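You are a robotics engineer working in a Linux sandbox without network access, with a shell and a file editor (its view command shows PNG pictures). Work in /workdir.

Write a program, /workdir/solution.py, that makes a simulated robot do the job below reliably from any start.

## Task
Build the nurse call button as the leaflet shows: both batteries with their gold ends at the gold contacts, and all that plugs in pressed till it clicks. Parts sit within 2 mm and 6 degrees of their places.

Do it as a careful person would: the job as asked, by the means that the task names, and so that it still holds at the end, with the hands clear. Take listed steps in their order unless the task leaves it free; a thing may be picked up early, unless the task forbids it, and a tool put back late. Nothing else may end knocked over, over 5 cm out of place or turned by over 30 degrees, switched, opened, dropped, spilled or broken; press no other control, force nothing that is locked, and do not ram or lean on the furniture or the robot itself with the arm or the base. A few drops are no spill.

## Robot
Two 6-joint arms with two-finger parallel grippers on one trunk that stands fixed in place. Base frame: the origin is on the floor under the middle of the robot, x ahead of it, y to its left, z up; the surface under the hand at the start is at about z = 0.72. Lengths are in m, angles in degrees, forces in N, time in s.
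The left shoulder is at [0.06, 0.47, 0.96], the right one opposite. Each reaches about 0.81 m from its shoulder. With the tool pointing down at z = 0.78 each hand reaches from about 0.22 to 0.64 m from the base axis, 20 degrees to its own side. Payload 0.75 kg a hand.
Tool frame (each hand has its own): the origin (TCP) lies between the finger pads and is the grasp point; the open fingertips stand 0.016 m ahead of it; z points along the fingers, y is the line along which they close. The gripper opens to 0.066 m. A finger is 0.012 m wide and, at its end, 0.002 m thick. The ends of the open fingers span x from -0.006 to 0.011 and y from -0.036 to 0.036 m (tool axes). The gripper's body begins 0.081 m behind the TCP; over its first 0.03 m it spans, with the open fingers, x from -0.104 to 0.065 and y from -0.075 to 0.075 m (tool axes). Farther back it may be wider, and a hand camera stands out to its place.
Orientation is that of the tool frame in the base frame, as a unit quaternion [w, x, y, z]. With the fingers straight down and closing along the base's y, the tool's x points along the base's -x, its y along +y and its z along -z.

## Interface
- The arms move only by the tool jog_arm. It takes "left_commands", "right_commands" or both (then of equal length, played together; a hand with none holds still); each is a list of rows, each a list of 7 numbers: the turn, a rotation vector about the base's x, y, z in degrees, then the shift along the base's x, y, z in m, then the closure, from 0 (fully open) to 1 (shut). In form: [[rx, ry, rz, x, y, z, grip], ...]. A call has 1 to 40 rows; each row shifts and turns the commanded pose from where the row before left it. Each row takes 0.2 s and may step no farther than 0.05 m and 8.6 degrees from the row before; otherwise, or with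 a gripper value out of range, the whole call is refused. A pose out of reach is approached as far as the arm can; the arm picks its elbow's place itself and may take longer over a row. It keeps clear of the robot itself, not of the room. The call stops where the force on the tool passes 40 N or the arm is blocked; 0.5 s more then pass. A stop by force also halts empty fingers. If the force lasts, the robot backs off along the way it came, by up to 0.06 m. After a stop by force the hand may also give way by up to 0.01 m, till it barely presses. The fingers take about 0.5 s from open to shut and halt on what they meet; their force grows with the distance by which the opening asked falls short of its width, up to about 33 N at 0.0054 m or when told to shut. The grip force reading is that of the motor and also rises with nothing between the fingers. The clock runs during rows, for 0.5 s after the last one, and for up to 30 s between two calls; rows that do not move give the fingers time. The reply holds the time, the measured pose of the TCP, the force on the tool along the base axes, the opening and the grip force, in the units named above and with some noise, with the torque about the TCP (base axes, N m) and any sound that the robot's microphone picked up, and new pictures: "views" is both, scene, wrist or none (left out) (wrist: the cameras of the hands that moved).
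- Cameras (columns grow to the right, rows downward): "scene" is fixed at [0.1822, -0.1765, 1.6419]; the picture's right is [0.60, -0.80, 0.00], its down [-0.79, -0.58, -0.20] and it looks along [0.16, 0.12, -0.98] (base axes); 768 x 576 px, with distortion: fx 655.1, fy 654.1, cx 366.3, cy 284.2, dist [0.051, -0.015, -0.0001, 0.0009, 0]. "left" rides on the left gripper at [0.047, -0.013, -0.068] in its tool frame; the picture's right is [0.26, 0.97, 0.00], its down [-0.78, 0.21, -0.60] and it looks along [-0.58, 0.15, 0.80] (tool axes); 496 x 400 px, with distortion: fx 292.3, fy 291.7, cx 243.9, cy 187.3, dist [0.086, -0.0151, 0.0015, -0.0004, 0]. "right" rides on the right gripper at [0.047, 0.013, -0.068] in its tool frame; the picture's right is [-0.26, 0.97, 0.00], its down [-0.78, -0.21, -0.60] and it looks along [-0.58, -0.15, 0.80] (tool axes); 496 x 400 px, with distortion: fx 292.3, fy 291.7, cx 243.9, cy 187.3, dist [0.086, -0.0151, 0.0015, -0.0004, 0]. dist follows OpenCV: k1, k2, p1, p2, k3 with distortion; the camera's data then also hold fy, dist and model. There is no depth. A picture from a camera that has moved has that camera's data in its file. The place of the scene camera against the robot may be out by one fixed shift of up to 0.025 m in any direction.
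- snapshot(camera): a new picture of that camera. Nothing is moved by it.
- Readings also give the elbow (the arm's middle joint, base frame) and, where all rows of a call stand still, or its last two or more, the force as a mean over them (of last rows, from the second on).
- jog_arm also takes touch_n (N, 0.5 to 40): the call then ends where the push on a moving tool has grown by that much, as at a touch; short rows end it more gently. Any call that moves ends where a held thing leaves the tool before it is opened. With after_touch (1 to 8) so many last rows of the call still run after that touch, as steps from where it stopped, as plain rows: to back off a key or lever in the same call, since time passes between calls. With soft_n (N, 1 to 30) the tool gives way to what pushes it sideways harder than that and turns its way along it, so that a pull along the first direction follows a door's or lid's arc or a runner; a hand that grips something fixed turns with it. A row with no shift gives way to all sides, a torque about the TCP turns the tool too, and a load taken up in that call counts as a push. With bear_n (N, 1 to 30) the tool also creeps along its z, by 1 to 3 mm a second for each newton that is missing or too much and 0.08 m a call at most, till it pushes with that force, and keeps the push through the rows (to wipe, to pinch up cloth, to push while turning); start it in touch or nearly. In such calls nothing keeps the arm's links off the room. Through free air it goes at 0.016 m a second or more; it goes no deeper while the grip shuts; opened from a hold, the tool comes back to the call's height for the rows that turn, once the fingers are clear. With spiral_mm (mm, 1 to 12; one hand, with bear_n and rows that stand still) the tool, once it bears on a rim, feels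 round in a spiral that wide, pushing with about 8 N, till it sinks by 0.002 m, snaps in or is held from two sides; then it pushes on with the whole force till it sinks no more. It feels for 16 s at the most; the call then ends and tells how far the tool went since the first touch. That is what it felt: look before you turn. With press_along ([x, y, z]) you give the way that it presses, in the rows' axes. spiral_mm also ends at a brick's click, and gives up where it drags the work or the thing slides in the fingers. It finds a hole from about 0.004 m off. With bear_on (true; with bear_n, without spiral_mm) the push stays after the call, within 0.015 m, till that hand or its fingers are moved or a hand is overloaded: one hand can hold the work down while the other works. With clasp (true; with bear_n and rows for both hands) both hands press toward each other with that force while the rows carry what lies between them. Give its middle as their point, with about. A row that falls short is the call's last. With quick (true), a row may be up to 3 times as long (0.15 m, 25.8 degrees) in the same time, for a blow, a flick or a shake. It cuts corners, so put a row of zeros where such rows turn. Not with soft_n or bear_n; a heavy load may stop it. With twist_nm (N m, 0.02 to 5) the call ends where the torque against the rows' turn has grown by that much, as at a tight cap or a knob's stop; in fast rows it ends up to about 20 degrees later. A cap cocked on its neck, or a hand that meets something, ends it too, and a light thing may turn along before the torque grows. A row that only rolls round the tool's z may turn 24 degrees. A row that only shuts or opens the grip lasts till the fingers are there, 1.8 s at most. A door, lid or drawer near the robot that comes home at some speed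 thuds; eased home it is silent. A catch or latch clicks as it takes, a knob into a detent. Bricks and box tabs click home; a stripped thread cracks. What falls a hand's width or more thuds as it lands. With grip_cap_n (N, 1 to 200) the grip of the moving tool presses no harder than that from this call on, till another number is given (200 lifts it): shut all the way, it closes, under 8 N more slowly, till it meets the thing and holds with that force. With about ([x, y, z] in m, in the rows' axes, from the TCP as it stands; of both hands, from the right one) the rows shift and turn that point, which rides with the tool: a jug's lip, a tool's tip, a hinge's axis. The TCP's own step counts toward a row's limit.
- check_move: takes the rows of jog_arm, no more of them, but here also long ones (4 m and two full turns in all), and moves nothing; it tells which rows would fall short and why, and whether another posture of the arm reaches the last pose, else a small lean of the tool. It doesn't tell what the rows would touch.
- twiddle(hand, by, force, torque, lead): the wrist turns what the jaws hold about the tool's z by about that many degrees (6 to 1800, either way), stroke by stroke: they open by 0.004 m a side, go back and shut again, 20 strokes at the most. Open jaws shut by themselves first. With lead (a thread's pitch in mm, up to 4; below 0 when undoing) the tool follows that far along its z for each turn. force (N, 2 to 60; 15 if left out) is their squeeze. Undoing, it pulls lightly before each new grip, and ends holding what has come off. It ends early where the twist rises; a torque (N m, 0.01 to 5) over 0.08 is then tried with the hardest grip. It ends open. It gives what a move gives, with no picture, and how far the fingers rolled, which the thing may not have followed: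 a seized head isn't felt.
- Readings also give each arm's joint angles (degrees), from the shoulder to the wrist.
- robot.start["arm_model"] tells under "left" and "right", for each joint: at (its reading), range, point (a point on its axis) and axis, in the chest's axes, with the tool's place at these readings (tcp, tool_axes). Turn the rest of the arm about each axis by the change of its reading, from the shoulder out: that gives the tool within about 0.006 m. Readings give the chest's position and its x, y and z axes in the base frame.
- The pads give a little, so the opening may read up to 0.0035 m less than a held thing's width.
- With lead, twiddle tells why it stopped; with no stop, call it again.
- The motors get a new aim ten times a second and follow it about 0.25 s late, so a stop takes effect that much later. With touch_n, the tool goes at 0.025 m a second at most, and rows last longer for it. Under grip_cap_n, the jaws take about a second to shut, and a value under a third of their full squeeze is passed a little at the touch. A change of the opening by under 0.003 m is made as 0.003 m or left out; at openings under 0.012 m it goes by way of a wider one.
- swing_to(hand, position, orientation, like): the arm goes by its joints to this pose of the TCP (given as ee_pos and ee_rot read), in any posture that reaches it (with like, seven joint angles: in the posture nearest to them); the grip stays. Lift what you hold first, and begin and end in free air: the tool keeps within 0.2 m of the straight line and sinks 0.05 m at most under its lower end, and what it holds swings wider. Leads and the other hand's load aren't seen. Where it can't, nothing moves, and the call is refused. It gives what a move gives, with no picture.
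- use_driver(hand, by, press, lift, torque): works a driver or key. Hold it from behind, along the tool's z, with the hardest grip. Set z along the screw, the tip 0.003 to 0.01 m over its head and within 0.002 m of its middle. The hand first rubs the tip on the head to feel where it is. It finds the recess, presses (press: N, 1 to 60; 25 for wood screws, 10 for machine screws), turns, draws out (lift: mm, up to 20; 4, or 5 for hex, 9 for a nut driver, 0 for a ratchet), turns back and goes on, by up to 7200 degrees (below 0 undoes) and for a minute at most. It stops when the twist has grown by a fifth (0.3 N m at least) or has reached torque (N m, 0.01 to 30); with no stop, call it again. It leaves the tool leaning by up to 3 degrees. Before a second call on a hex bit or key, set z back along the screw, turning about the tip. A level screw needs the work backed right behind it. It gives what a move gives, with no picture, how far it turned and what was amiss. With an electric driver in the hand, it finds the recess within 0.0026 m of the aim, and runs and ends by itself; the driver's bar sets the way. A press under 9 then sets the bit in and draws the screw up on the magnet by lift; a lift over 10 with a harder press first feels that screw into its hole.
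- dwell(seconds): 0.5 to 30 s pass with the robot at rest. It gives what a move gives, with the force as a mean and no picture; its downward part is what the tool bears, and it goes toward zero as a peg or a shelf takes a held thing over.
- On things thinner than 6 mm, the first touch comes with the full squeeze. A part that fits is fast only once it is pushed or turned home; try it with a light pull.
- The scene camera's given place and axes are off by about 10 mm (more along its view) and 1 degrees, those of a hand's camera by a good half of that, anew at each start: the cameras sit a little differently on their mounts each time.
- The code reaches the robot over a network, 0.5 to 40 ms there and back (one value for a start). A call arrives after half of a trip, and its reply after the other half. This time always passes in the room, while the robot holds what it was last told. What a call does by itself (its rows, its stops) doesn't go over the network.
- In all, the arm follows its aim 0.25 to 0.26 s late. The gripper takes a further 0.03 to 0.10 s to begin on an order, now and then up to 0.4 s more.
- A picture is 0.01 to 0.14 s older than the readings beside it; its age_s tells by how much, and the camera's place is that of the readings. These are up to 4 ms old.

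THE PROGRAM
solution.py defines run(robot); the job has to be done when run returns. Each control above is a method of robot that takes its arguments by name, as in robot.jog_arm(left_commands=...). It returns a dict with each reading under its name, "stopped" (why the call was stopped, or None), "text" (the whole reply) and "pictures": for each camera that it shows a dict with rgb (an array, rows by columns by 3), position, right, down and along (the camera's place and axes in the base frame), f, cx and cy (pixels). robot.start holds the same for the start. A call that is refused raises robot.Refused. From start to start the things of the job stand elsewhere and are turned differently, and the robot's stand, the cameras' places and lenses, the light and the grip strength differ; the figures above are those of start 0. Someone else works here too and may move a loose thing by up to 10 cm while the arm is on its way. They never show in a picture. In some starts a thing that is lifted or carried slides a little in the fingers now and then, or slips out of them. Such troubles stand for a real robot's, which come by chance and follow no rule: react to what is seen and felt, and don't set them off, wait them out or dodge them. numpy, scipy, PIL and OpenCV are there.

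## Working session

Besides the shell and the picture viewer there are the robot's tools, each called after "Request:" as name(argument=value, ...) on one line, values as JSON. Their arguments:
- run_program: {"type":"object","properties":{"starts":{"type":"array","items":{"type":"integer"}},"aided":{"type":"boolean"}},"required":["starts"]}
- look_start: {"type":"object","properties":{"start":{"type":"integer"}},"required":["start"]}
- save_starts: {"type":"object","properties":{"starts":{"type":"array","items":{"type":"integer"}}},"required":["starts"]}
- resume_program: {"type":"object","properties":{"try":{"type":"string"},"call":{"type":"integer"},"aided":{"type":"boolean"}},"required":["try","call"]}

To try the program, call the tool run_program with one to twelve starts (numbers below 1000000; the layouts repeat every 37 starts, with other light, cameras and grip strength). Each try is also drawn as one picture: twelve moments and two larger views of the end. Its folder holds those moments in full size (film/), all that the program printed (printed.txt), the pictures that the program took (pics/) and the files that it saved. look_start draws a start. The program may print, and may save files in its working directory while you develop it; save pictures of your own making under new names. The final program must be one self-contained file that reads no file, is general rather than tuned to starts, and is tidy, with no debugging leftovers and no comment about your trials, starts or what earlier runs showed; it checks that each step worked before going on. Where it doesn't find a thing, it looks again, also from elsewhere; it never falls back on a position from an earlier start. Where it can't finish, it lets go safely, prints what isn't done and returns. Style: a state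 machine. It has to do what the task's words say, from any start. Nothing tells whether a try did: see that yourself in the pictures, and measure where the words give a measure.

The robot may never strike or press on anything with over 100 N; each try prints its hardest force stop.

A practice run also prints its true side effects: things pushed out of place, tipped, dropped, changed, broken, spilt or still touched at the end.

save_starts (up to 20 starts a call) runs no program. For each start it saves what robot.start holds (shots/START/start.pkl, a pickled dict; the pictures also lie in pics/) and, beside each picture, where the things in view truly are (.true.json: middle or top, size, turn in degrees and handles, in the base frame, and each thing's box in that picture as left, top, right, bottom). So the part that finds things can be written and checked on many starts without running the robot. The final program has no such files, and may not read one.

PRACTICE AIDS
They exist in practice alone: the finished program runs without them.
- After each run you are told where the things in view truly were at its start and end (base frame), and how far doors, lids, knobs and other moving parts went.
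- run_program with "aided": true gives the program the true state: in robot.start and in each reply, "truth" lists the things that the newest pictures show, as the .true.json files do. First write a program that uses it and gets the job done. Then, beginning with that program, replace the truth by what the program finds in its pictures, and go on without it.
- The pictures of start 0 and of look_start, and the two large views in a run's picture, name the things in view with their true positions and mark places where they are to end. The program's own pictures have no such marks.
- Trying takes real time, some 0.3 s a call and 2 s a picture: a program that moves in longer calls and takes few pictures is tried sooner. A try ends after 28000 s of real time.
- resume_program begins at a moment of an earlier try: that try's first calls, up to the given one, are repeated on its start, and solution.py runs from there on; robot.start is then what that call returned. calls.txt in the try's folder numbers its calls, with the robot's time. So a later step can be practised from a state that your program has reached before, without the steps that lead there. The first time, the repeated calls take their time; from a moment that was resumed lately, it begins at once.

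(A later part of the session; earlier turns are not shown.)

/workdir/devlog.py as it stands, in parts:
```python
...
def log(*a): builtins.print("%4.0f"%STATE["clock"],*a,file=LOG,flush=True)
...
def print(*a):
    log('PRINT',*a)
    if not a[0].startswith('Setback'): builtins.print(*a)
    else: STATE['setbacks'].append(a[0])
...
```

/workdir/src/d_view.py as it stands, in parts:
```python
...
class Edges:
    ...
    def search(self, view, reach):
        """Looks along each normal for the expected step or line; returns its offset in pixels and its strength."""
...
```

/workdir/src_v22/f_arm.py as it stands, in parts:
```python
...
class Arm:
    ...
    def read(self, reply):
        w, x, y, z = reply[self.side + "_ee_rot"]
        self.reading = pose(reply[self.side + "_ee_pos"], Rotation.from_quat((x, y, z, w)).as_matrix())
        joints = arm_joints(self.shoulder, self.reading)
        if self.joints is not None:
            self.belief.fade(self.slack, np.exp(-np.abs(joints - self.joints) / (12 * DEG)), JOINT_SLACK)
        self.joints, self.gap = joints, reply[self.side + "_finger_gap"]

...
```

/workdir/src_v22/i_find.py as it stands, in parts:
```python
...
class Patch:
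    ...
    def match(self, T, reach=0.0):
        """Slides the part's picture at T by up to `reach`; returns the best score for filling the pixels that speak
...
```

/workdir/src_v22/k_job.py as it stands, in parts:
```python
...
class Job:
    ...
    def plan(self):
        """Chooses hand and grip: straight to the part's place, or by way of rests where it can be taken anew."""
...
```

View /workdir/v/a.png

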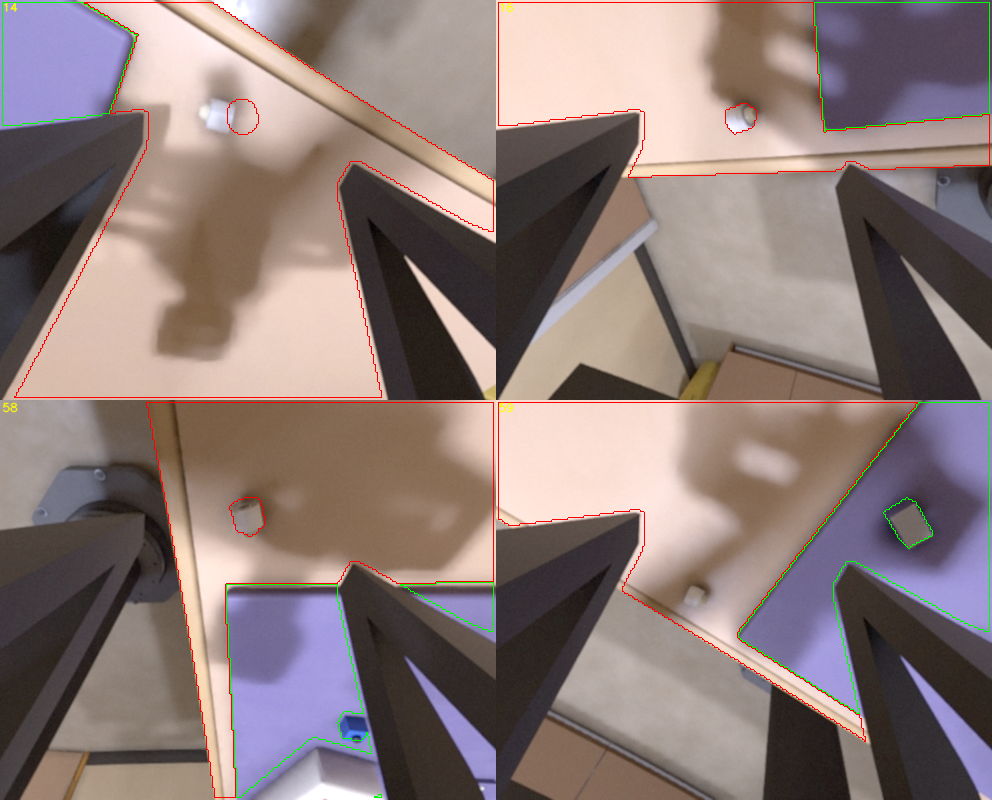

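```bash
cd /workdir && export OMP_NUM_THREADS=1 OPENBLAS_NUM_THREADS=1; (python t60.py shade lamp radio > t60_shade.txt 2>&1 &) ; sleep 5; cat src/f_arm.py
```

```text
# ---------------------------------------------------------------- the arms

UPPER_ARM, FOREARM, HAND = np.array([0.05955, 0, 0.3]), 0.3, 0.1998
DOWN = np.diag([-1.0, 1.0, -1.0])
JOINT_LOW, JOINT_HIGH = np.array([[-150, -60, 24, -125, 16, -168], [150, 67, 165, 125, 120, 168]]) * DEG
JOINT_SPARE = np.array([5, 1.3, 3, 10, 2, 2]) * DEG
JOINT_ERROR = np.array([0.9, 0.5, 0.5, 2.3, 1.0, 3.2]) * DEG
JOINT_SLACK = np.array([0.06, 0.05, 0.05, 0.2, 0.2, 0.2]) * DEG
STIFFNESS = np.array([43, 265, 227, 10, 37, 10.0])
LEARNING = np.array([0.5, 0.4, 0.15, 0.1, 0.05, 0.1])
JOINT_SETS = np.array([(1, 1, 0, 0, 1, 0), (1, 1, 0, 1, 1, 1), (1, 1, 1, 1, 1, 1)])
LEAST_STEP = np.array([0.03, 0.05, 0.1, 0.2, 0.3, 0.3]) * DEG


class Trouble(Exception):
    """A step that did not work out; the job decides how to go on."""


class Slip(Trouble):
    """The held part has left the fingers."""


def arm_pose(shoulder, q, jacobian=False):
    turns = [rot_z(q[0])]
    for rot, angle in zip((rot_y, rot_y, rot_z, rot_y, rot_z), q[1:]):
        turns.append(turns[-1] @ rot(angle))
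    elbow = shoulder + turns[1] @ UPPER_ARM
    wrist = elbow + turns[2][:, 2] * FOREARM
    T = pose(wrist + turns[5][:, 2] * HAND, turns[5])
    if not jacobian:
        return T
    axes = np.array([turn[:, k] for turn, k in zip(turns, (2, 1, 1, 2, 1, 2))])
    return np.c_[np.cross(axes, T[:3, 3] - np.array([shoulder, shoulder, elbow, wrist, wrist, wrist])), axes].T


def arm_joints(shoulder, T):
    """The elbow-up joint angles for one tool pose or a stack of them; the arm is stretched where it falls short."""
    R = T[..., :3, :3]
    x, y, z = np.moveaxis(T[..., :3, 3] - R[..., 2] * HAND - shoulder, -1, 0)
    upper, crank = norm(UPPER_ARM), np.arctan2(UPPER_ARM[0], UPPER_ARM[2])
    bend = np.arccos(np.clip((x * x + y * y + z * z - upper ** 2 - FOREARM ** 2) / (2 * upper * FOREARM), -1, 1))
    waist = np.arctan2(y, x)
    lift = np.arctan2(np.hypot(x, y), z) - np.arctan2(FOREARM * np.sin(bend), upper + FOREARM * np.cos(bend))
    c, s, cp, sp = np.cos(waist), np.sin(waist), np.cos(lift + bend), np.sin(lift + bend)
    M = np.stack([np.stack(row, -1) for row in ((c * cp, s * cp, -sp), (-s, c, 0 * c), (c * sp, s * sp, cp))], -2) @ R
    return np.stack([waist, lift - crank, bend + crank, np.arctan2(M[..., 1, 2], M[..., 0, 2]),
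                     np.arccos(np.clip(M[..., 2, 2], -1, 1)), np.arctan2(M[..., 2, 1], -M[..., 2, 0])], -1)


def sag(q):
    """How far each joint's command must lie from it to bear the arm's weight."""
    upper, fore = np.sin(q[1] + 0.196), np.sin(q[1] + q[2])
    return np.array([0, 0.4 - 0.44 * upper - 1.48 * fore, -0.5 * fore, 0, 0, 0]) * DEG


def friction(q):
    """How much farther it must lie to make the joint move."""
    return np.array([0.25, 0.31 + 0.55 * abs(np.sin(q[1] + 0.196)), 0.33, 0.14, 0.14, 0.25]) * DEG


class Arm:
    """One arm: where its tool and camera truly are, and moves that make up for its soft, sticky joints."""

    def __init__(self, rig, side):
        self.rig, self.side, self.belief = rig, side, rig.belief
        start = rig.robot.start
        self.shoulder = start["chest position"] + start["arm_model"][side]["point"][1] @ np.array(start["chest axes"])
        self.keys = [(side, name) for name in ("stand", "errors", "slack", "mount")]
        self.stand, self.errors, self.slack, self.mount = self.keys
        self.belief.define(self.stand, lambda: pose(self.shoulder), [], spread((2.5, 2, 1.5), (0.2, 0.25, 0.1)))
        self.belief.define(self.errors, lambda: np.zeros(6), [], np.diag(JOINT_ERROR ** 2))
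        self.belief.define(self.slack, lambda: np.zeros(6), [], np.diag(JOINT_SLACK ** 2))
        self.joints = None
        self.read(start)
        mount = inv(self.reading) @ View(start["pictures"][side]).read
        self.belief.define(self.mount, lambda: mount, [], spread((4.5, 4.5, 6), 0.5))
        self.command, self.anchored = self.reading, False
        self.opening, self.held = WIDEST, None
        self.drag, self.lead, self.urge = np.zeros(6), np.zeros((2, 6)), np.zeros(6)
        self.berth, self.calibrations = 4 * MM, 0
        self.purple = np.array([4.36, 0.01, 0.49], np.float32)

    def read(self, reply):
        w, x, y, z = reply[self.side + "_ee_rot"]
        self.reading = pose(reply[self.side + "_ee_pos"], Rotation.from_quat((x, y, z, w)).as_matrix())
        joints = arm_joints(self.shoulder, self.reading)
        if self.joints is not None:
            self.belief.fade(self.slack, np.exp(-np.abs(joints - self.joints) / (12 * DEG)), JOINT_SLACK)
        self.joints, self.gap = joints, reply[self.side + "_finger_gap"]

    def error(self):
        return self.belief.value[self.errors] + self.belief.value[self.slack]

    def tool(self, joints=None):
        """Where the tool truly is, or would be at other joint readings."""
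        return self.belief.value[self.stand] @ arm_pose(0, (self.joints if joints is None else joints) + self.error())

    def camera(self):
        return self.tool() @ self.belief.value[self.mount]

    def solve(self, T):
        """The joint readings at which the tool truly has the pose T."""
        return arm_joints(0, inv(self.belief.value[self.stand]) @ T) - self.error()

    def reach(self, T):
        """The same, kept within the joints' ranges."""
        return np.clip(self.solve(T), JOINT_LOW - JOINT_SPARE, JOINT_HIGH + JOINT_SPARE)

    def anchor(self, T):
        """Swings to a pose in free air, which also tells exactly what the arm is commanded to do."""
        q = self.reach(T) + sag(self.reach(T))
        command = arm_pose(self.shoulder, q)
        x, y, z, w = Rotation.from_matrix(command[:3, :3]).as_quat()
        like = q / DEG * ((-1, 1, 1, -1, 1, -1) if self.side == "left" else 1)
        reply = self.rig.call("swing_to", hand=self.side, position=command[:3, 3].tolist(),
                              orientation=np.array([w, x, y, z]).tolist(), like=np.insert(like, 2, 0).tolist())
        self.command, self.anchored, self.drag = command, True, np.zeros(6)
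        self.heed(reply)

    def heed(self, reply):
        """Raises what went wrong in a move; what the arm is commanded to do is then known only roughly."""
        short = "out of reach" in reply["text"]
        if not short and not reply["stopped"]:
            return
        self.command = arm_pose(self.shoulder, self.joints + sag(self.joints))
        self.anchored, self.drag = False, np.zeros(6)
        if "robot's body" in reply["text"]:
            self.berth += 2 * MM
        if self.held and "left the tool" in (reply["stopped"] or ""):
            raise Slip(f"the part slipped out of the {self.side} hand")
        raise Trouble(f"the {self.side} arm " + ("fell short" if short else "was stopped"))

    def send(self, commands, openings=None):
        """Plays joint commands as rows, split where a step would be too long."""
        rows, q = [], arm_joints(self.shoulder, self.command)
        for k, target in enumerate(commands):
            self.opening = self.opening if openings is None else openings[k]
            closure = float(np.clip(1 - self.opening / WIDEST, 0, 1))
            for n in range(1, 99):
                poses = [self.command] + [arm_pose(self.shoulder, q + (target - q) * (i + 1) / n) for i in range(n)]
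                steps = np.array([gap(b, a) for a, b in zip(poses, poses[1:])])
                if norm(steps[:, :3]).max() < 0.045 and norm(steps[:, 3:]).max() < 8.3 * DEG:
                    break
            rows += [[*(step[3:] / DEG).tolist(), *step[:3].tolist(), closure] for step in steps]
            self.command, q = poses[-1], target
        for first in range(0, len(rows), 40):
            self.heed(self.rig.call("jog_arm", views="none", **{self.side + "_commands": rows[first:first + 40]}))

    def drive(self, q, push=0):
        """The command that brings the joints to q against weight and friction, and pushes down with `push` newtons."""
        lead = friction(q) + np.where(self.drag > 0, *self.lead)
        return q + sag(q) + lead * self.drag + self.urge - arm_pose(self.shoulder, q, True)[2] * push / STIFFNESS

    def follow(self, path, rest=1):
        """Moves through a list of joint readings."""
        commands, last, self.urge = [], self.joints, np.zeros(6)
        for q in path:
            self.drag = np.clip(self.drag + (q - last) / (0.1 * DEG), -1, 1)
            commands.append(self.drive(q))
            last = q
        self.send(commands + commands[-1:] * rest)

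    def line(self, T, step=0.012):
        """Joint readings along the straight way to the pose T."""
        here = self.tool()
        way = gap(T, here)
        n = int(max(norm(way[:3]) / step, norm(way[3:]) / (6 * DEG))) + 1
        return [self.reach(nudge(here, way * (k + 1) / n)) for k in range(n)]

    def move(self, T, step=0.012):
        self.follow(self.line(T, step))

    def rise(self, height):
        self.move(raised(self.tool(), height), 0.006)

    def correct(self, T):
        """One small step toward the pose T; returns the joint readings aimed at. The arm aims its elbow and its
        rolls coarsely, so they are left at rest where the other joints will do, and the elbow is urged on by what
        it has lately missed."""
        here, weights = self.tool(), 1 / np.r_[np.full(3, 0.1 * MM), np.full(3, 0.9 * DEG)]
        miss = gap(T @ pose(FINGERTIP), here @ pose(FINGERTIP)) * weights
        J = arm_pose(self.shoulder, self.joints + self.error(), True)
        J[:3] += np.cross(J[3:].T, here[:3, :3] @ FINGERTIP).T
        for used in JOINT_SETS:
            A = J * weights[:, None] * used
            step = np.linalg.solve(A.T @ A + np.eye(6) / (10 * DEG) ** 2, A.T @ miss)
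            if norm(A @ step - miss) < 1:
                break
        goal = np.clip(self.joints + step, JOINT_LOW - JOINT_SPARE, JOINT_HIGH + JOINT_SPARE)
        self.drag = np.where(np.abs(step) > LEAST_STEP, np.sign(step), 0)
        self.send([self.drive(q) for q in (self.joints, goal, goal)])
        self.urge[2] = 0.7 * self.urge[2] + 0.5 * (goal - self.joints)[2]
        return goal

    def settle(self, T, tolerance, tries=12, upward=0.25):
        """Corrects until the fingertips are where the pose T puts them, learning each joint's friction in either
        direction on the way; returns the miss that is left. A miss in height counts by the share `upward`."""
        lead = self.lead
        for attempt in range(tries + 1):
            miss = apply(T - self.tool(), FINGERTIP)
            near = norm(miss * (1, 1, upward)) < tolerance * (1 + attempt / 6 + (attempt / 9) ** 4)
            if attempt == tries or near and norm(gap(T, self.tool())[3:]) < 1.2 * DEG:
                break
            lesson = (self.correct(T) - self.joints) * LEARNING * np.array([self.drag > 0, -1.0 * (self.drag < 0)])
            self.lead = np.clip(self.lead + np.clip(lesson, -0.2 * DEG, 0.2 * DEG), -0.4 * DEG, 0.5 * DEG)
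        if norm(miss) > 2.5 * MM:
            self.lead = lead
        return miss

    def descend(self, T, height):
        """Goes down to that height over the pose T in short steps, so that the wrist cannot run ahead of the arm."""
        for _ in range(int((self.tool() - T)[2, 3] / (2 * MM)) + 1):
            left = apply(self.tool() - T, FINGERTIP)[2] - height
            if left < MM:
                break
            self.correct(raised(T, height + max(left - 2 * MM, 0)))

    def press(self, T, height, forces, enough, play=1.5 * MM):
        """Goes down to that height over the pose T and pushes on, harder step by step, keeping the wrist from
        bending and giving way sideways by `play`, until the fingertips' trail about T is `enough`; then takes the
        force off. Returns the trail."""
        bend, trail = np.zeros(6), np.zeros((0, 3))
        try:
            self.descend(T, height)
            for force in forces:
                trail = np.vstack([trail, apply(self.tool() - T, FINGERTIP)])
                if enough(trail):
                    break
                off = self.tool()[:3, 3] - T[:3, 3]
                level = pose(T[:3, 3] + np.r_[np.clip(off[:2], -play, play), off[2]], T[:3, :3])
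                bend[3:] = np.clip(bend + 0.6 * (self.reach(level) - self.joints), -3 * DEG, 3 * DEG)[3:]
                self.drag = np.sign(self.reach(raised(level, -MM)) - self.reach(level)) * (1, 1, 1, 0, 0, 0)
                command = self.drive(self.reach(raised(level, -MM)), force) + bend
                command = np.clip(command, JOINT_LOW - 2 * JOINT_SPARE, JOINT_HIGH + 2 * JOINT_SPARE)
                self.send([(command + arm_joints(self.shoulder, self.command)) / 2] + [command] * 3)
        except Slip:
            raise
        except Trouble:
            pass
        self.drag = np.zeros(6)
        self.send([self.drive(self.joints, 2)] * 2)
        return trail

    def grip(self, opening, pace=0.0032):
        steps = np.linspace(self.opening, opening, max(int(abs(opening - self.opening) / pace), 1) + 1)[1:]
        self.send([arm_joints(self.shoulder, self.command)] * (len(steps) + 1), [*steps, opening])


class Rig:
    """The robot: passes calls on, keeps both arms' readings and counts the clicks that it hears."""

    def __init__(self, robot):
        self.robot, self.belief, self.clicks = robot, Belief(), 0
        self.arms = [Arm(self, side) for side in ("left", "right")]

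    def call(self, control, **arguments):
        try:
            reply = getattr(self.robot, control)(**arguments)
        except self.robot.Refused as refusal:
            raise Trouble(f"{control} was refused: {refusal}") from refusal
        for arm in self.arms:
            if arm.side + "_ee_pos" in reply:
                arm.read(reply)
        self.clicks += any(word in str(reply.get("heard")) for word in ("snap", "click"))
        return reply
```

```bash
cd /workdir && awk '$1>=1271 && $1<=1560' runs/045_start1006/log.txt | grep -v "work board\| back ok\|circuit board ok" | cut -c1-150 | head -120
```

```text
1271    v141 battery ok 93/103 s2.0 [-0.1  1.1  0.6] [ 0.8 -0.  -1. ]
1271 - decide battery left #588 cpu 289 U[ 52.  -12.6  16.5] tilt 1 yaw -1 | err [-1.   0.4  0.5] tilt 25 yaw -1 [ 1.   0.5  0.8 -1. ] 
1271 == next_part battery left #588 cpu 289   
1271 - examine cover left #588 cpu 289   
1274     id236 cover [142] merit 1.59 odd 0.00 sure 1 U[  -0.8 -119.3   12.2] tilt 0 yaw -0 | err [ 0.2 -0.3 -0.8] tilt 0 yaw 0 1.0s
1274    v142 cover ok 204/205 s1.1 [ 0.2 -0.  -0.1] [-0.  -0.8 -0. ]
1274     id237 lens [142] merit 1.69 odd 0.15 sure 0 U[ -30.2 -184.5    7.7] tilt 178 yaw 91 | err [-0.2 -2.5 -0.3] tilt 0 yaw -176 1.2s
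1274 - decide cover left #590 cpu 292 U[  -0.7 -119.3   12.2] tilt 1 yaw -0 | err [ 0.3 -0.3 -0.8] tilt 0 yaw 0 [119.3  -5.9   0.8  -0.1] 
1274 - plan cover left #590 cpu 292   
1274    plan lw58:36>36 cost 15.1 0.5s
1274 - pick cover left #590 cpu 292   
1280    v143 cover ok 181/191 s1.5 [-0.4 -0.5  0.9] [ 0.2 -0.   0.2]
1282    v144 cover ok 171/192 s0.4 [-0.2 -0.2 -0. ] [-0.   0.1 -0.1]
1283    settle [-0.3 -0.9 -0.4] -> [-0.1 -0.8  0.3] [-0.6  0.5  0.2] 1
1288    settle [-1.1 -0.4  1.2] -> [-0.1 -0.6  0.7] [-0.1  0.3  0.5] 3
1291 - deliver cover left #601 cpu 293 U[  -0.5 -120.4   42.4] tilt 2 yaw -1 | err [ 0.5 -1.4 -1.6] tilt 1 yaw -1  [ 0.3 -0.   0.9] [-0.   0.3  0. ]
1291    v145 cover ok 127/167 s1.3 [0.4 0.4 0.7] [0.4 0.2 0.3]
1291    plan held>36 cost 9.1 0.4s
1291 - approach cover left #602 cpu 294   [ 0.6 -0.1 -0.1] [-0.  -0.1 -0.4]
1296    v146 cover ok 124/167 s0.3 [-0.  0. -0.] [0.1 0.1 0. ]
1298    v147 cover ok 130/167 s0.5 [ 0.   0.  -0.1] [0.2 0.1 0.1]
1298 - insert cover left #606 cpu 295   [ 0.7 -0.1 -0.1] [-0.1 -0.3 -0.6]
1308    settle [-1.2 -1.9 -2.8] -> [-0.8 -0.4  1.8] [-0.8  0.5  0.4] 9
1313      push 4 [0.4 0.7 4.1] [ 0.3 -0.1 -0.5] F [-7.6  3.   1.4] gap 57.6
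1314      push 8 [0.4 0.8 1.1] [ 1.  -0.5 -0.5] F [-11.6   5.6   5.8] gap 57.6
1316      push 12 [0.7 0.9 0.2] [ 1.6 -1.1 -0.9] F [-2.7  1.3 12.9] gap 57.6
1317      push 16 [0.8 0.9 0.3] [ 1.6 -1.3 -0.9] F [-6.7  3.2 16.4] gap 57.6
1318      push 19 [ 0.8  1.3 -0.3] [ 2.4 -2.1 -1.6] F [-0.3 -2.4 20.6] gap 57.6
1320      push 22 [ 1.   1.5 -0.9] [ 3.2 -2.8 -2. ] F [-4.5 -0.7 24. ] gap 57.8
1321      push 25 [ 0.9  2.  -2.5] [ 4.4 -4.  -3.2] F [-3.9 -1.6 27.4] gap 58.1
1322      push 27 [ 0.9  2.7 -3.8] [ 5.4 -5.1 -4.2] F [-9.3 -0.4 29.8] gap 58.5
1325      push None [ 0.7  3.2 -4.6] [ 6.5 -6.  -4.9] F [ 8.  -7.4  1. ] gap 59.1
1325    v148 cover BAD 75/144 s5.7 [ 0.4 -0.9  0.8] [-0.  -0.5  1.5]
1325    v148 cover BAD 76/163 s5.0 [ 0.2 -0.9  0.8] [ 0.2 -0.5  1.3]
1325    v148 cover ok 75/144 s5.7 [ 0.4 -0.9  0.8] [-0.  -0.5  1.5]
1325 - withdraw cover left #629 cpu 296   [ 2.1  0.8 -0.5] [ 1.1 -0.4 -1.7]
1327    v149 back BAD 21/21 s7.6 [3.2 0.3 0.1] [ 0.2 -0.5 -0.8]
1327    v149 cover BAD 90/156 s4.5 [ 0.7 -1.4  3.1] [-0.7  0.   0.9]
1327    v149 cover BAD 97/160 s5.0 [ 0.8 -1.6  3.5] [-0.8  0.   0.9]
1327    v149 cover ok 90/156 s4.5 [ 0.7 -1.4  3.1] [-0.7  0.   0.9]
1327 - deliver cover left #631 cpu 297 U[  1.3 -11.3  32.1] tilt 8 yaw -3 | err [ 1.3 -9.3 -3.9] tilt 3 yaw -1  [ 4.2  0.5 -2. ] [ 1.6  0.2 -2.4]
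1327    v150 back BAD 21/21 s7.9 [ 3.3  0.4 -0.2] [ 0.2 -0.5 -0.8]
1327    v150 cover BAD 92/154 s5.5 [ 1.4 -1.3  3.2] [-1.3  1.   1. ]
1327    v150 cover BAD 92/156 s5.5 [ 1.4 -1.3  3.2] [-1.3  1.   1. ]
1327    v150 cover ok 92/154 s5.5 [ 1.4 -1.3  3.2] [-1.3  1.   1. ]
1327    plan held>34 lw58:36>36 cost 19.6 0.5s
1327 - set_down cover left #632 cpu 299   [ 5.8 -0.5 -3.3] [ 1.4  1.6 -3.9]
1336    v151 cover ok 101/155 s2.5 [ 0.3 -0.2  0.7] [-0.8  1.1  0.4]
1338    settle [-2.5 -6.3 -7.8] -> [ 0.2 -0.4  1.8] [-0.4 -0.5  0.4] 1
1340      push 2 [ 0.4 -0.3  1.2] [-0.2  0.4 -0.6] F [-5.4  3.2  9.3] gap 58.5
1342      push None [2.1 0.4 0.4] [ 0.5 -0.4 -1.3] F [-5.4  0.6  4.5] gap 58.3
1347 - examine cover left #641 cpu 299   
1350     id238 cover [152] merit 1.52 odd 0.00 sure 1 U[-176.5 -128.9   12.2] tilt 1 yaw 0 | err [-1.5  2.1 -0.8] tilt 0 yaw 1 1.0s
1350    v152 cover ok 178/178 s0.6 [ 0.1  0.1 -0.4] [ 0.  -0.2 -0. ]
1350 - decide cover left #643 cpu 301 U[-176.4 -128.9   12. ] tilt 1 yaw 0 | err [-1.4  2.1 -1. ] tilt 0 yaw 1 [218.5  -6.2   0.8   0.4] 
1350 - plan cover left #643 cpu 301   
1350    plan lw58:36>36 cost 16.3 0.5s
1350 - pick cover left #643 cpu 301   
1355    v153 cover ok 177/192 s2.5 [-2.6 -0.  -0.1] [ 0.4 -0.1  0.2]
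1356    v154 cover ok 181/202 s0.9 [-0.2  0.   0.3] [ 0.1 -0.1 -0.1]
1357    settle [-2.1  0.7 -3.2] -> [-0.  -0.1  1.1] [-0.3 -0.4 -0.1] 1
1364    settle [-0.2 -1.1  3.1] -> [-1.1 -0.2 -0.7] [ 0.1 -0.1 -0.1] 5
1368 - deliver cover left #656 cpu 302 U[-177.  -128.2   40.5] tilt 2 yaw 0 | err [-2.  -0.2 -0.5] tilt 1 yaw 0  [-0.6  0.   0.6] [-0.1 -0.2 -0. ]
1368    v155 cover ok 122/167 s1.4 [-0.4 -0.4 -0.5] [ 0.5 -0.3 -0.6]
1368    plan held>37 cost 9.4 0.5s
1368 - approach cover left #657 cpu 303   [-0.2 -0.   1. ] [-0.3 -0.6  0.6]
1374    v156 cover ok 119/167 s0.2 [-0.1 -0.  -0. ] [ 0.   0.  -0.1]
1376    v157 cover ok 129/166 s0.8 [ 0.   0.1 -0.2] [0.3 0.1 0.2]
1376 - insert cover left #661 cpu 303   [-0.1  0.   1. ] [-0.3 -0.9  0.4]
1381    settle [-0.4 -0.3 -1.5] -> [-0.2  0.4  0.2] [-0.3  1.   0.3] 4
1384      push 4 [-0.5  0.4  4. ] [ 0.7 -0.7 -0.3] F [-8.4  5.   3.5] gap 57.6
1386      push 8 [-2.1  0.5  1.1] [ 0.9 -0.7 -0.6] F [-4.   2.2  7. ] gap 57.6
1387      push 12 [-1.8  0.8  0.2] [ 1.2 -1.1 -0.9] F [ 0.5 -1.3 11.1] gap 57.6
1388      push 16 [-1.8  1.  -0.1] [ 1.8 -1.2 -1. ] F [ 3.  -2.4 16.6] gap 57.6
1390      push 19 [-1.8  1.5 -0.4] [ 2.3 -2.  -1.6] F [-2.9 -0.4 21.3] gap 57.6
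1391      push 22 [-1.8  1.9 -1. ] [ 3.2 -2.7 -2.2] F [ 6.6 -7.  23.3] gap 57.6
1392      push 25 [-1.5  2.4 -1.4] [ 4.2 -3.8 -3. ] F [ 5.6 -7.2 26.9] gap 57.8
1394      push 27 [-1.9  3.8 -3.9] [ 5.7 -5.1 -4.3] F [  8.5 -11.1  25.1] gap 58.1
1396      push None [-2.6  4.2 -4.2] [ 6.4 -5.9 -4.5] F [ 14.  -12.   -2.6] gap 58.5
1396    v158 cover BAD 69/148 s6.1 [ 0.7 -1.4  0.2] [ 0.4 -0.3  1.8]
1396    v158 cover BAD 63/166 s5.4 [ 0.4 -1.4  0.1] [ 0.4 -0.2  1.5]
1396    v158 cover BAD 69/148 s6.1 [ 0.7 -1.4  0.2] [ 0.4 -0.3  1.8]
1396    v158 cover ok 125/154 s4.8 [ 1.7 -5.4 10.5] [-5.8  4.7  4.2]
1396 - withdraw cover left #678 cpu 305   [ 5.3 -0.3 -1.8] [-1.5  4.9 -5.8]
1399    v159 cover ok 108/153 s2.7 [ 0.9  0.3 -0.9] [ 0.5 -0.1  0.8]
1399 - deliver cover left #680 cpu 305 U[-0.  -9.3 37.3] tilt 1 yaw 0 | err [-1.  -7.3  0.3] tilt 4 yaw 0  [ 5.  -0.3 -1.5] [-1.1  4.4 -6.3]
1399    v160 cover ok 120/156 s3.0 [ 0.3  0.6 -1.8] [ 1.9 -0.5  0.2]
1399    plan held>34 cost 10.0 0.5s
1399 - approach cover left #681 cpu 306   [ 4.9 -0.3 -1.4] [-0.8  2.5 -6.1]
1402    v161 cover ok 114/154 s2.0 [ 0.1  0.3 -1. ] [ 1.2 -0.3 -0. ]
1404    v162 cover ok 125/154 s0.8 [ 0.   0.1 -0.3] [ 0.4 -0.2  0. ]
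1404 - insert cover left #685 cpu 307   [ 5.1 -0.4 -1.4] [-0.5  1.  -5.9]
1415    settle [-0.4 -1.3 -1. ] -> [-0.9 -0.  -0.8] [-0.1  0.5  0.2] 10
1426      push 4 [2.1 1.3 4.8] [-0.2 -0.5  0.4] F [-6.1  2.1  2.5] gap 58.1
1428      push 8 [1.  4.4 1.6] [ 1.4 -0.6 -0.5] F [-5.8  2.3  5.9] gap 58.1
1429      push 12 [1.4 4.2 1.5] [ 1.5 -0.8 -0.9] F [-7.7  2.6 12.2] gap 58.1
1430      push 16 [1.9 4.2 1.7] [ 2.1 -1.2 -0.9] F [-7.9  4.4 17.4] gap 58.1
1431      push 19 [2.5 3.9 1.6] [ 2.6 -1.4 -1. ] F [-7.9  3.5  5.2] gap 58.1
1431    v163 cover BAD 72/154 s6.2 [-2.1 -0.2  1.1] [-0.8 -0.3 -1.8]
1431    v163 cover BAD 72/156 s6.3 [-2.2 -0.2  1.1] [-0.7 -0.3 -1.8]
1431    v163 cover BAD 72/154 s6.2 [-2.1 -0.2  1.1] [-0.8 -0.3 -1.8]
1431    v163 cover ok 132/155 s2.9 [-2.9 -1.8  7.2] [-7.1  1.  -2.5]
1431 - withdraw cover left #710 cpu 308   [ 5.3 -0.1 -2. ] [-2.   8.2 -4.4]
1434    v164 cover ok 129/156 s4.2 [ 0.9  0.4 -2.2] [ 1.9 -0.5  0.7]
1434 - deliver cover left #712 cpu 308 U[-3.8  0.2 36.2] tilt 3 yaw -3 | err [ 0.2 -4.8 -0.8] tilt 2 yaw -3  [ 5.1 -0.2 -1.7] [-1.4  6.3 -4.7]
1434    v165 cover ok 133/155 s1.8 [ 0.2  0.2 -1. ] [ 1.  -0.4  0.1]
1434    plan held>31 cost 9.8 0.4s
1434 - approach cover left #713 cpu 309   [ 5.1 -0.2 -1.6] [-1.2  5.3 -4.6]
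1436    v166 cover ok 115/155 s0.6 [ 0.   0.  -0.2] [ 0.2 -0.1 -0. ]
1438    v167 cover ok 135/155 s0.3 [ 0.   0.  -0.1] [ 0.1 -0.1  0. ]
1438 - insert cover left #717 cpu 309   [ 5.2 -0.2 -1.7] [-1.1  5.  -4.5]
1445    settle [-0.4 -0.9 -2.9] -> [-0.3 -0.6  1.3] [-0.   0.2  0.1] 6
1455      push 4 [ 0.  -0.8  9.4] [-0.2 -0.6  0.4] F [-9.6  5.3  2.9] gap 58.1
1456      push 8 [-4.8 -0.7  2.9] [ 1.5 -0.4 -1.1] F [-10.6   5.2   2.6] gap 58.0
1458      push 12 [-4.4 -0.2  1.3] [ 1.5 -0.5 -0.7] F [-5.5  2.1 11.5] gap 58.0
1459      push 16 [-4.5 -0.2  0.8] [ 1.6 -0.6 -0.7] F [ 3.7 -2.3 15.4] gap 58.0
1460      push 19 [-4.4 -0.6  0.8] [ 1.7 -0.7 -1. ] F [-12.3   5.2  21.7] gap 58.0
1462      push 22 [-4.6 -0.5 -0.3] [ 2.8 -1.2 -2. ] F [-9.   2.9 24.7] gap 58.1
1463      push 25 [-4.5 -0.6 -1.4] [ 3.7 -2.2 -2.7] F [-3.3  0.5 28.7] gap 58.5
1464      push 27 [-4.5 -0.7 -3.3] [ 4.8 -3.4 -3.6] F [-16.1   5.9  31.9] gap 59.1
```

```bash
cd /workdir && awk '$1>=1800 && $1<=2100' runs/045_start1006/log.txt | grep -v "work board\| back ok\|circuit board ok\|settle\|cover ok\|cover BAD" | cut -c1-130 | tail -42; cat > t63.py <<'E'
import glob,re
for f in sorted(glob.glob('runs/04[1-5]*/log.txt')):
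    L=open(f).read().split('\n'); out=[]; i=0; plan=''
    while i<len(L):
        l=L[i]
        if ' plan ' in l and 'cost' in l: plan=l.split()[2]
        m=re.search(r'- (insert|press) cover',l)
        if m:
            j=i+1; P=[]; click=False
            while j<len(L) and not re.match(r' *\d+ (-|==) ',L[j]):
                q=re.search(r'push (\d+) \[ *(\S+) +(\S+) +(\S+) *\] \[ *(\S+) +(\S+) +(\S+) *\]',L[j])
                if q: P.append([float(x) for x in q.groups()])
                click|='click' in L[j] or 'snap' in L[j]; j+=1
            nxt=L[j].split()[2] if j<len(L) else ''
            h12=[p[3] for p in P if p[0] in(16,15)]
            if P: out.append('%s%s n%d h%s %s'%(m.group(1)[0],plan[4:] if m.group(1)=='insert' else '',len(P),h12[-1] if h12 else P[-1][3],'CLICK' if click else nxt[:4]))
        i+=1
    if len(out)>1 or '>3' in ''.join(out): print(f.split('/')[1][:3]+f.split('/')[1][9:],' | '.join(out))
E
python t63.py | cut -c1-330
```

```text
1978      push 4 [-0.4  0.8  4.2] [ 0.1 -0.4  0.3] F [-12.3   4.8   3.1] gap 57.4
1980      push 8 [-0.   1.   2.4] [ 0.9 -1.1 -0.4] F [-2.9 -0.9  7.2] gap 57.4
1981      push 12 [-0.7  1.3  0.1] [ 1.8 -1.6 -1.1] F [-3.  -2.6 10.6] gap 57.4
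1982      push 16 [-0.7  1.4  0. ] [ 2.  -1.6 -1.2] F [-4.9 -1.8 16.2] gap 57.4
1984      push 19 [-0.7  1.8 -0.3] [ 2.7 -2.3 -1.9] F [ 2.4 -4.4 20.4] gap 57.4
1985      push 22 [-0.5  2.  -1.1] [ 3.7 -3.3 -2.5] F [-1.9 -4.1 24.7] gap 57.6
1986      push 25 [-0.5  3.1 -2.3] [ 4.9 -4.7 -3.9] F [ 4.4 -8.8 27.1] gap 58.1
1988      push 27 [-0.9  4.5 -4.4] [ 6.3 -5.9 -5.1] F [-0.6 -7.3 29.5] gap 58.7
1989      push None [-0.3  4.3 -4.5] [ 6.7 -6.5 -5.1] F [-0.9 -0.2  0.7] gap 58.7
1989 - withdraw cover left #1129 cpu 359   [ 6.2 -0.5 -2.7] [-0.5  5.7 -6.5]
1991 - deliver cover left #1131 cpu 359 U[-0.2 -9.4 29.1] tilt 2 yaw 0 | err [ 0.8 -5.4 -1.9] tilt 2 yaw 0  [ 5.8 -0.7 -2.4] [-0. 
1991    plan held>41 cost 11.0 0.3s
1991 - approach cover left #1132 cpu 359   [ 6.  -0.7 -2.5] [ 0.1  4.2 -6.6]
1995 - insert cover left #1136 cpu 360   [ 6.1 -0.6 -2.6] [ 0.2  3.5 -6.5]
2018      push 4 [0.9 1.1 4.9] [-0.1 -0.6  0.7] F [-10.4   5.8   5.2] gap 58.5
2020      push 8 [0.3 1.  4.7] [ 1.3 -1.3 -1. ] F [-8.4  2.2  8.5] gap 58.5
2021      push 12 [-0.1  1.4  3.9] [ 1.7 -1.4 -1.4] F [ 3.6 -4.8 12.6] gap 58.5
2022      push 16 [0.1 1.4 4. ] [ 1.9 -1.7 -1.5] F [ 3.8 -3.3 17.7] gap 58.5
2023      push 19 [0.4 1.5 3.6] [ 2.8 -2.3 -1.7] F [ 0.2 -3.3 22.2] gap 58.5
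2024      push 22 [2.7 0.5 4. ] [ 3.3 -3.2 -1.6] F [10.7 -5.  -0.4] gap 58.5
2029 - check cover left #1164 cpu 360   
2030 - decide cover left #1166 cpu 361 U[ 0.  -0.4 19. ] tilt 1 yaw 1 | err [ 0.  -0.4 -1. ] tilt 0 yaw 0 [0.4 0.9 0.7 0.6] 
2030 - press cover left #1166 cpu 361   
2057      push 5 [ 0.4 -0.5  4.2] [-0.7  0.3 -0.1] F [-7.3 -7.8  4.9] gap 7.4
2059      push 10 [1.1 0.5 3.8] [0.2 0.3 0. ] F [1.6 2.6 9. ] gap 7.4
2060      push 15 [1.3 0.3 3.7] [ 0.3  0.6 -0.7] F [-6.9 -6.1 14.4] gap 7.4
2061      push 19 [1.5 0.3 3.6] [ 0.5  0.7 -0.7] F [-1.   1.  17.9] gap 7.4
2063      push 23 [ 1.7 -0.1  2.9] [ 0.2  0.9 -0.7] F [-7.  -7.6 21.5] gap 7.4
2064    #1185 None snap []
2064      push 26 [1.5 0.  2.2] [ 0.2  0.6 -0.7] F [ 0.5  1.9 25.7] gap 7.4
2065      push 29 [0.9 0.1 3. ] [ 0.3  0.9 -0.8] F [5.3 5.4 1.3] gap 7.4
2067 - check cover right #1187 cpu 361   
2068 - decide cover right #1189 cpu 361 U[-0.1  0.  17.9] tilt 0 yaw 1 | err [-0.1  0.  -1.1] tilt 0 yaw 0 [ 0.1 -0.3  0.4  0.6] 
2068 == next_part cover right #1189 cpu 361   
2068 - examine lens right #1189 cpu 361   
2071     id253 lens [253] merit 1.73 odd 0.15 sure 0 U[ -28.  -183.5    8.9] tilt 173 yaw 90 | err [ 1.  -0.5  0.9] tilt 0 yaw -17
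2095     id254 lens [253, 254, 255] merit 1.98 odd 0.00 sure 0 U[ -30.3 -182.     9.1] tilt 2 yaw 98 | err [-1.3  1.   1.1] tilt 0
2095    v255 lens ok 80/90 s1.1 [-0.5 -0.1 -0.2] [-0.4  3.3  0.1]
2095 - decide lens left #1196 cpu 366 U[ -30.3 -182.     8.9] tilt 2 yaw 98 | err [-1.3  1.   0.9] tilt 0 yaw -176 [185.3 -26.5   
2095 - plan lens left #1196 cpu 366   
2095    plan lw18:17>18 cost 3.7 0.1s
2095 - pick lens left #1196 cpu 366   
04363 i>18 n8 h0.0 chec | p n7 h3.2 CLICK
04364 i>27 n8 h1.3 chec | p n8 h3.5 CLICK
04367 i>9 n6 h2.1 with | i>7 n8 h0.8 with | i>6 n8 h0.7 CLICK
0451004 i>9 n8 h3.4 chec | p n7 h2.1 CLICK
0451006 i>36 n8 h0.3 with | i>37 n8 h-0.1 with | i>34 n5 h1.7 with | i>31 n8 h0.8 with | i>37 n8 h0.6 with | i>33 n5 h4.4 with | i>36 n8 h0.2 with | i>33 n6 h2.5 with | i>35 n8 h1.2 with | i>45 n8 h0.0 with | i>41 n6 h4.0 chec | p n7 h3.7 CLICK
045118 i>36 n8 h0.9 chec | p n7 h3.5 CLICK
```

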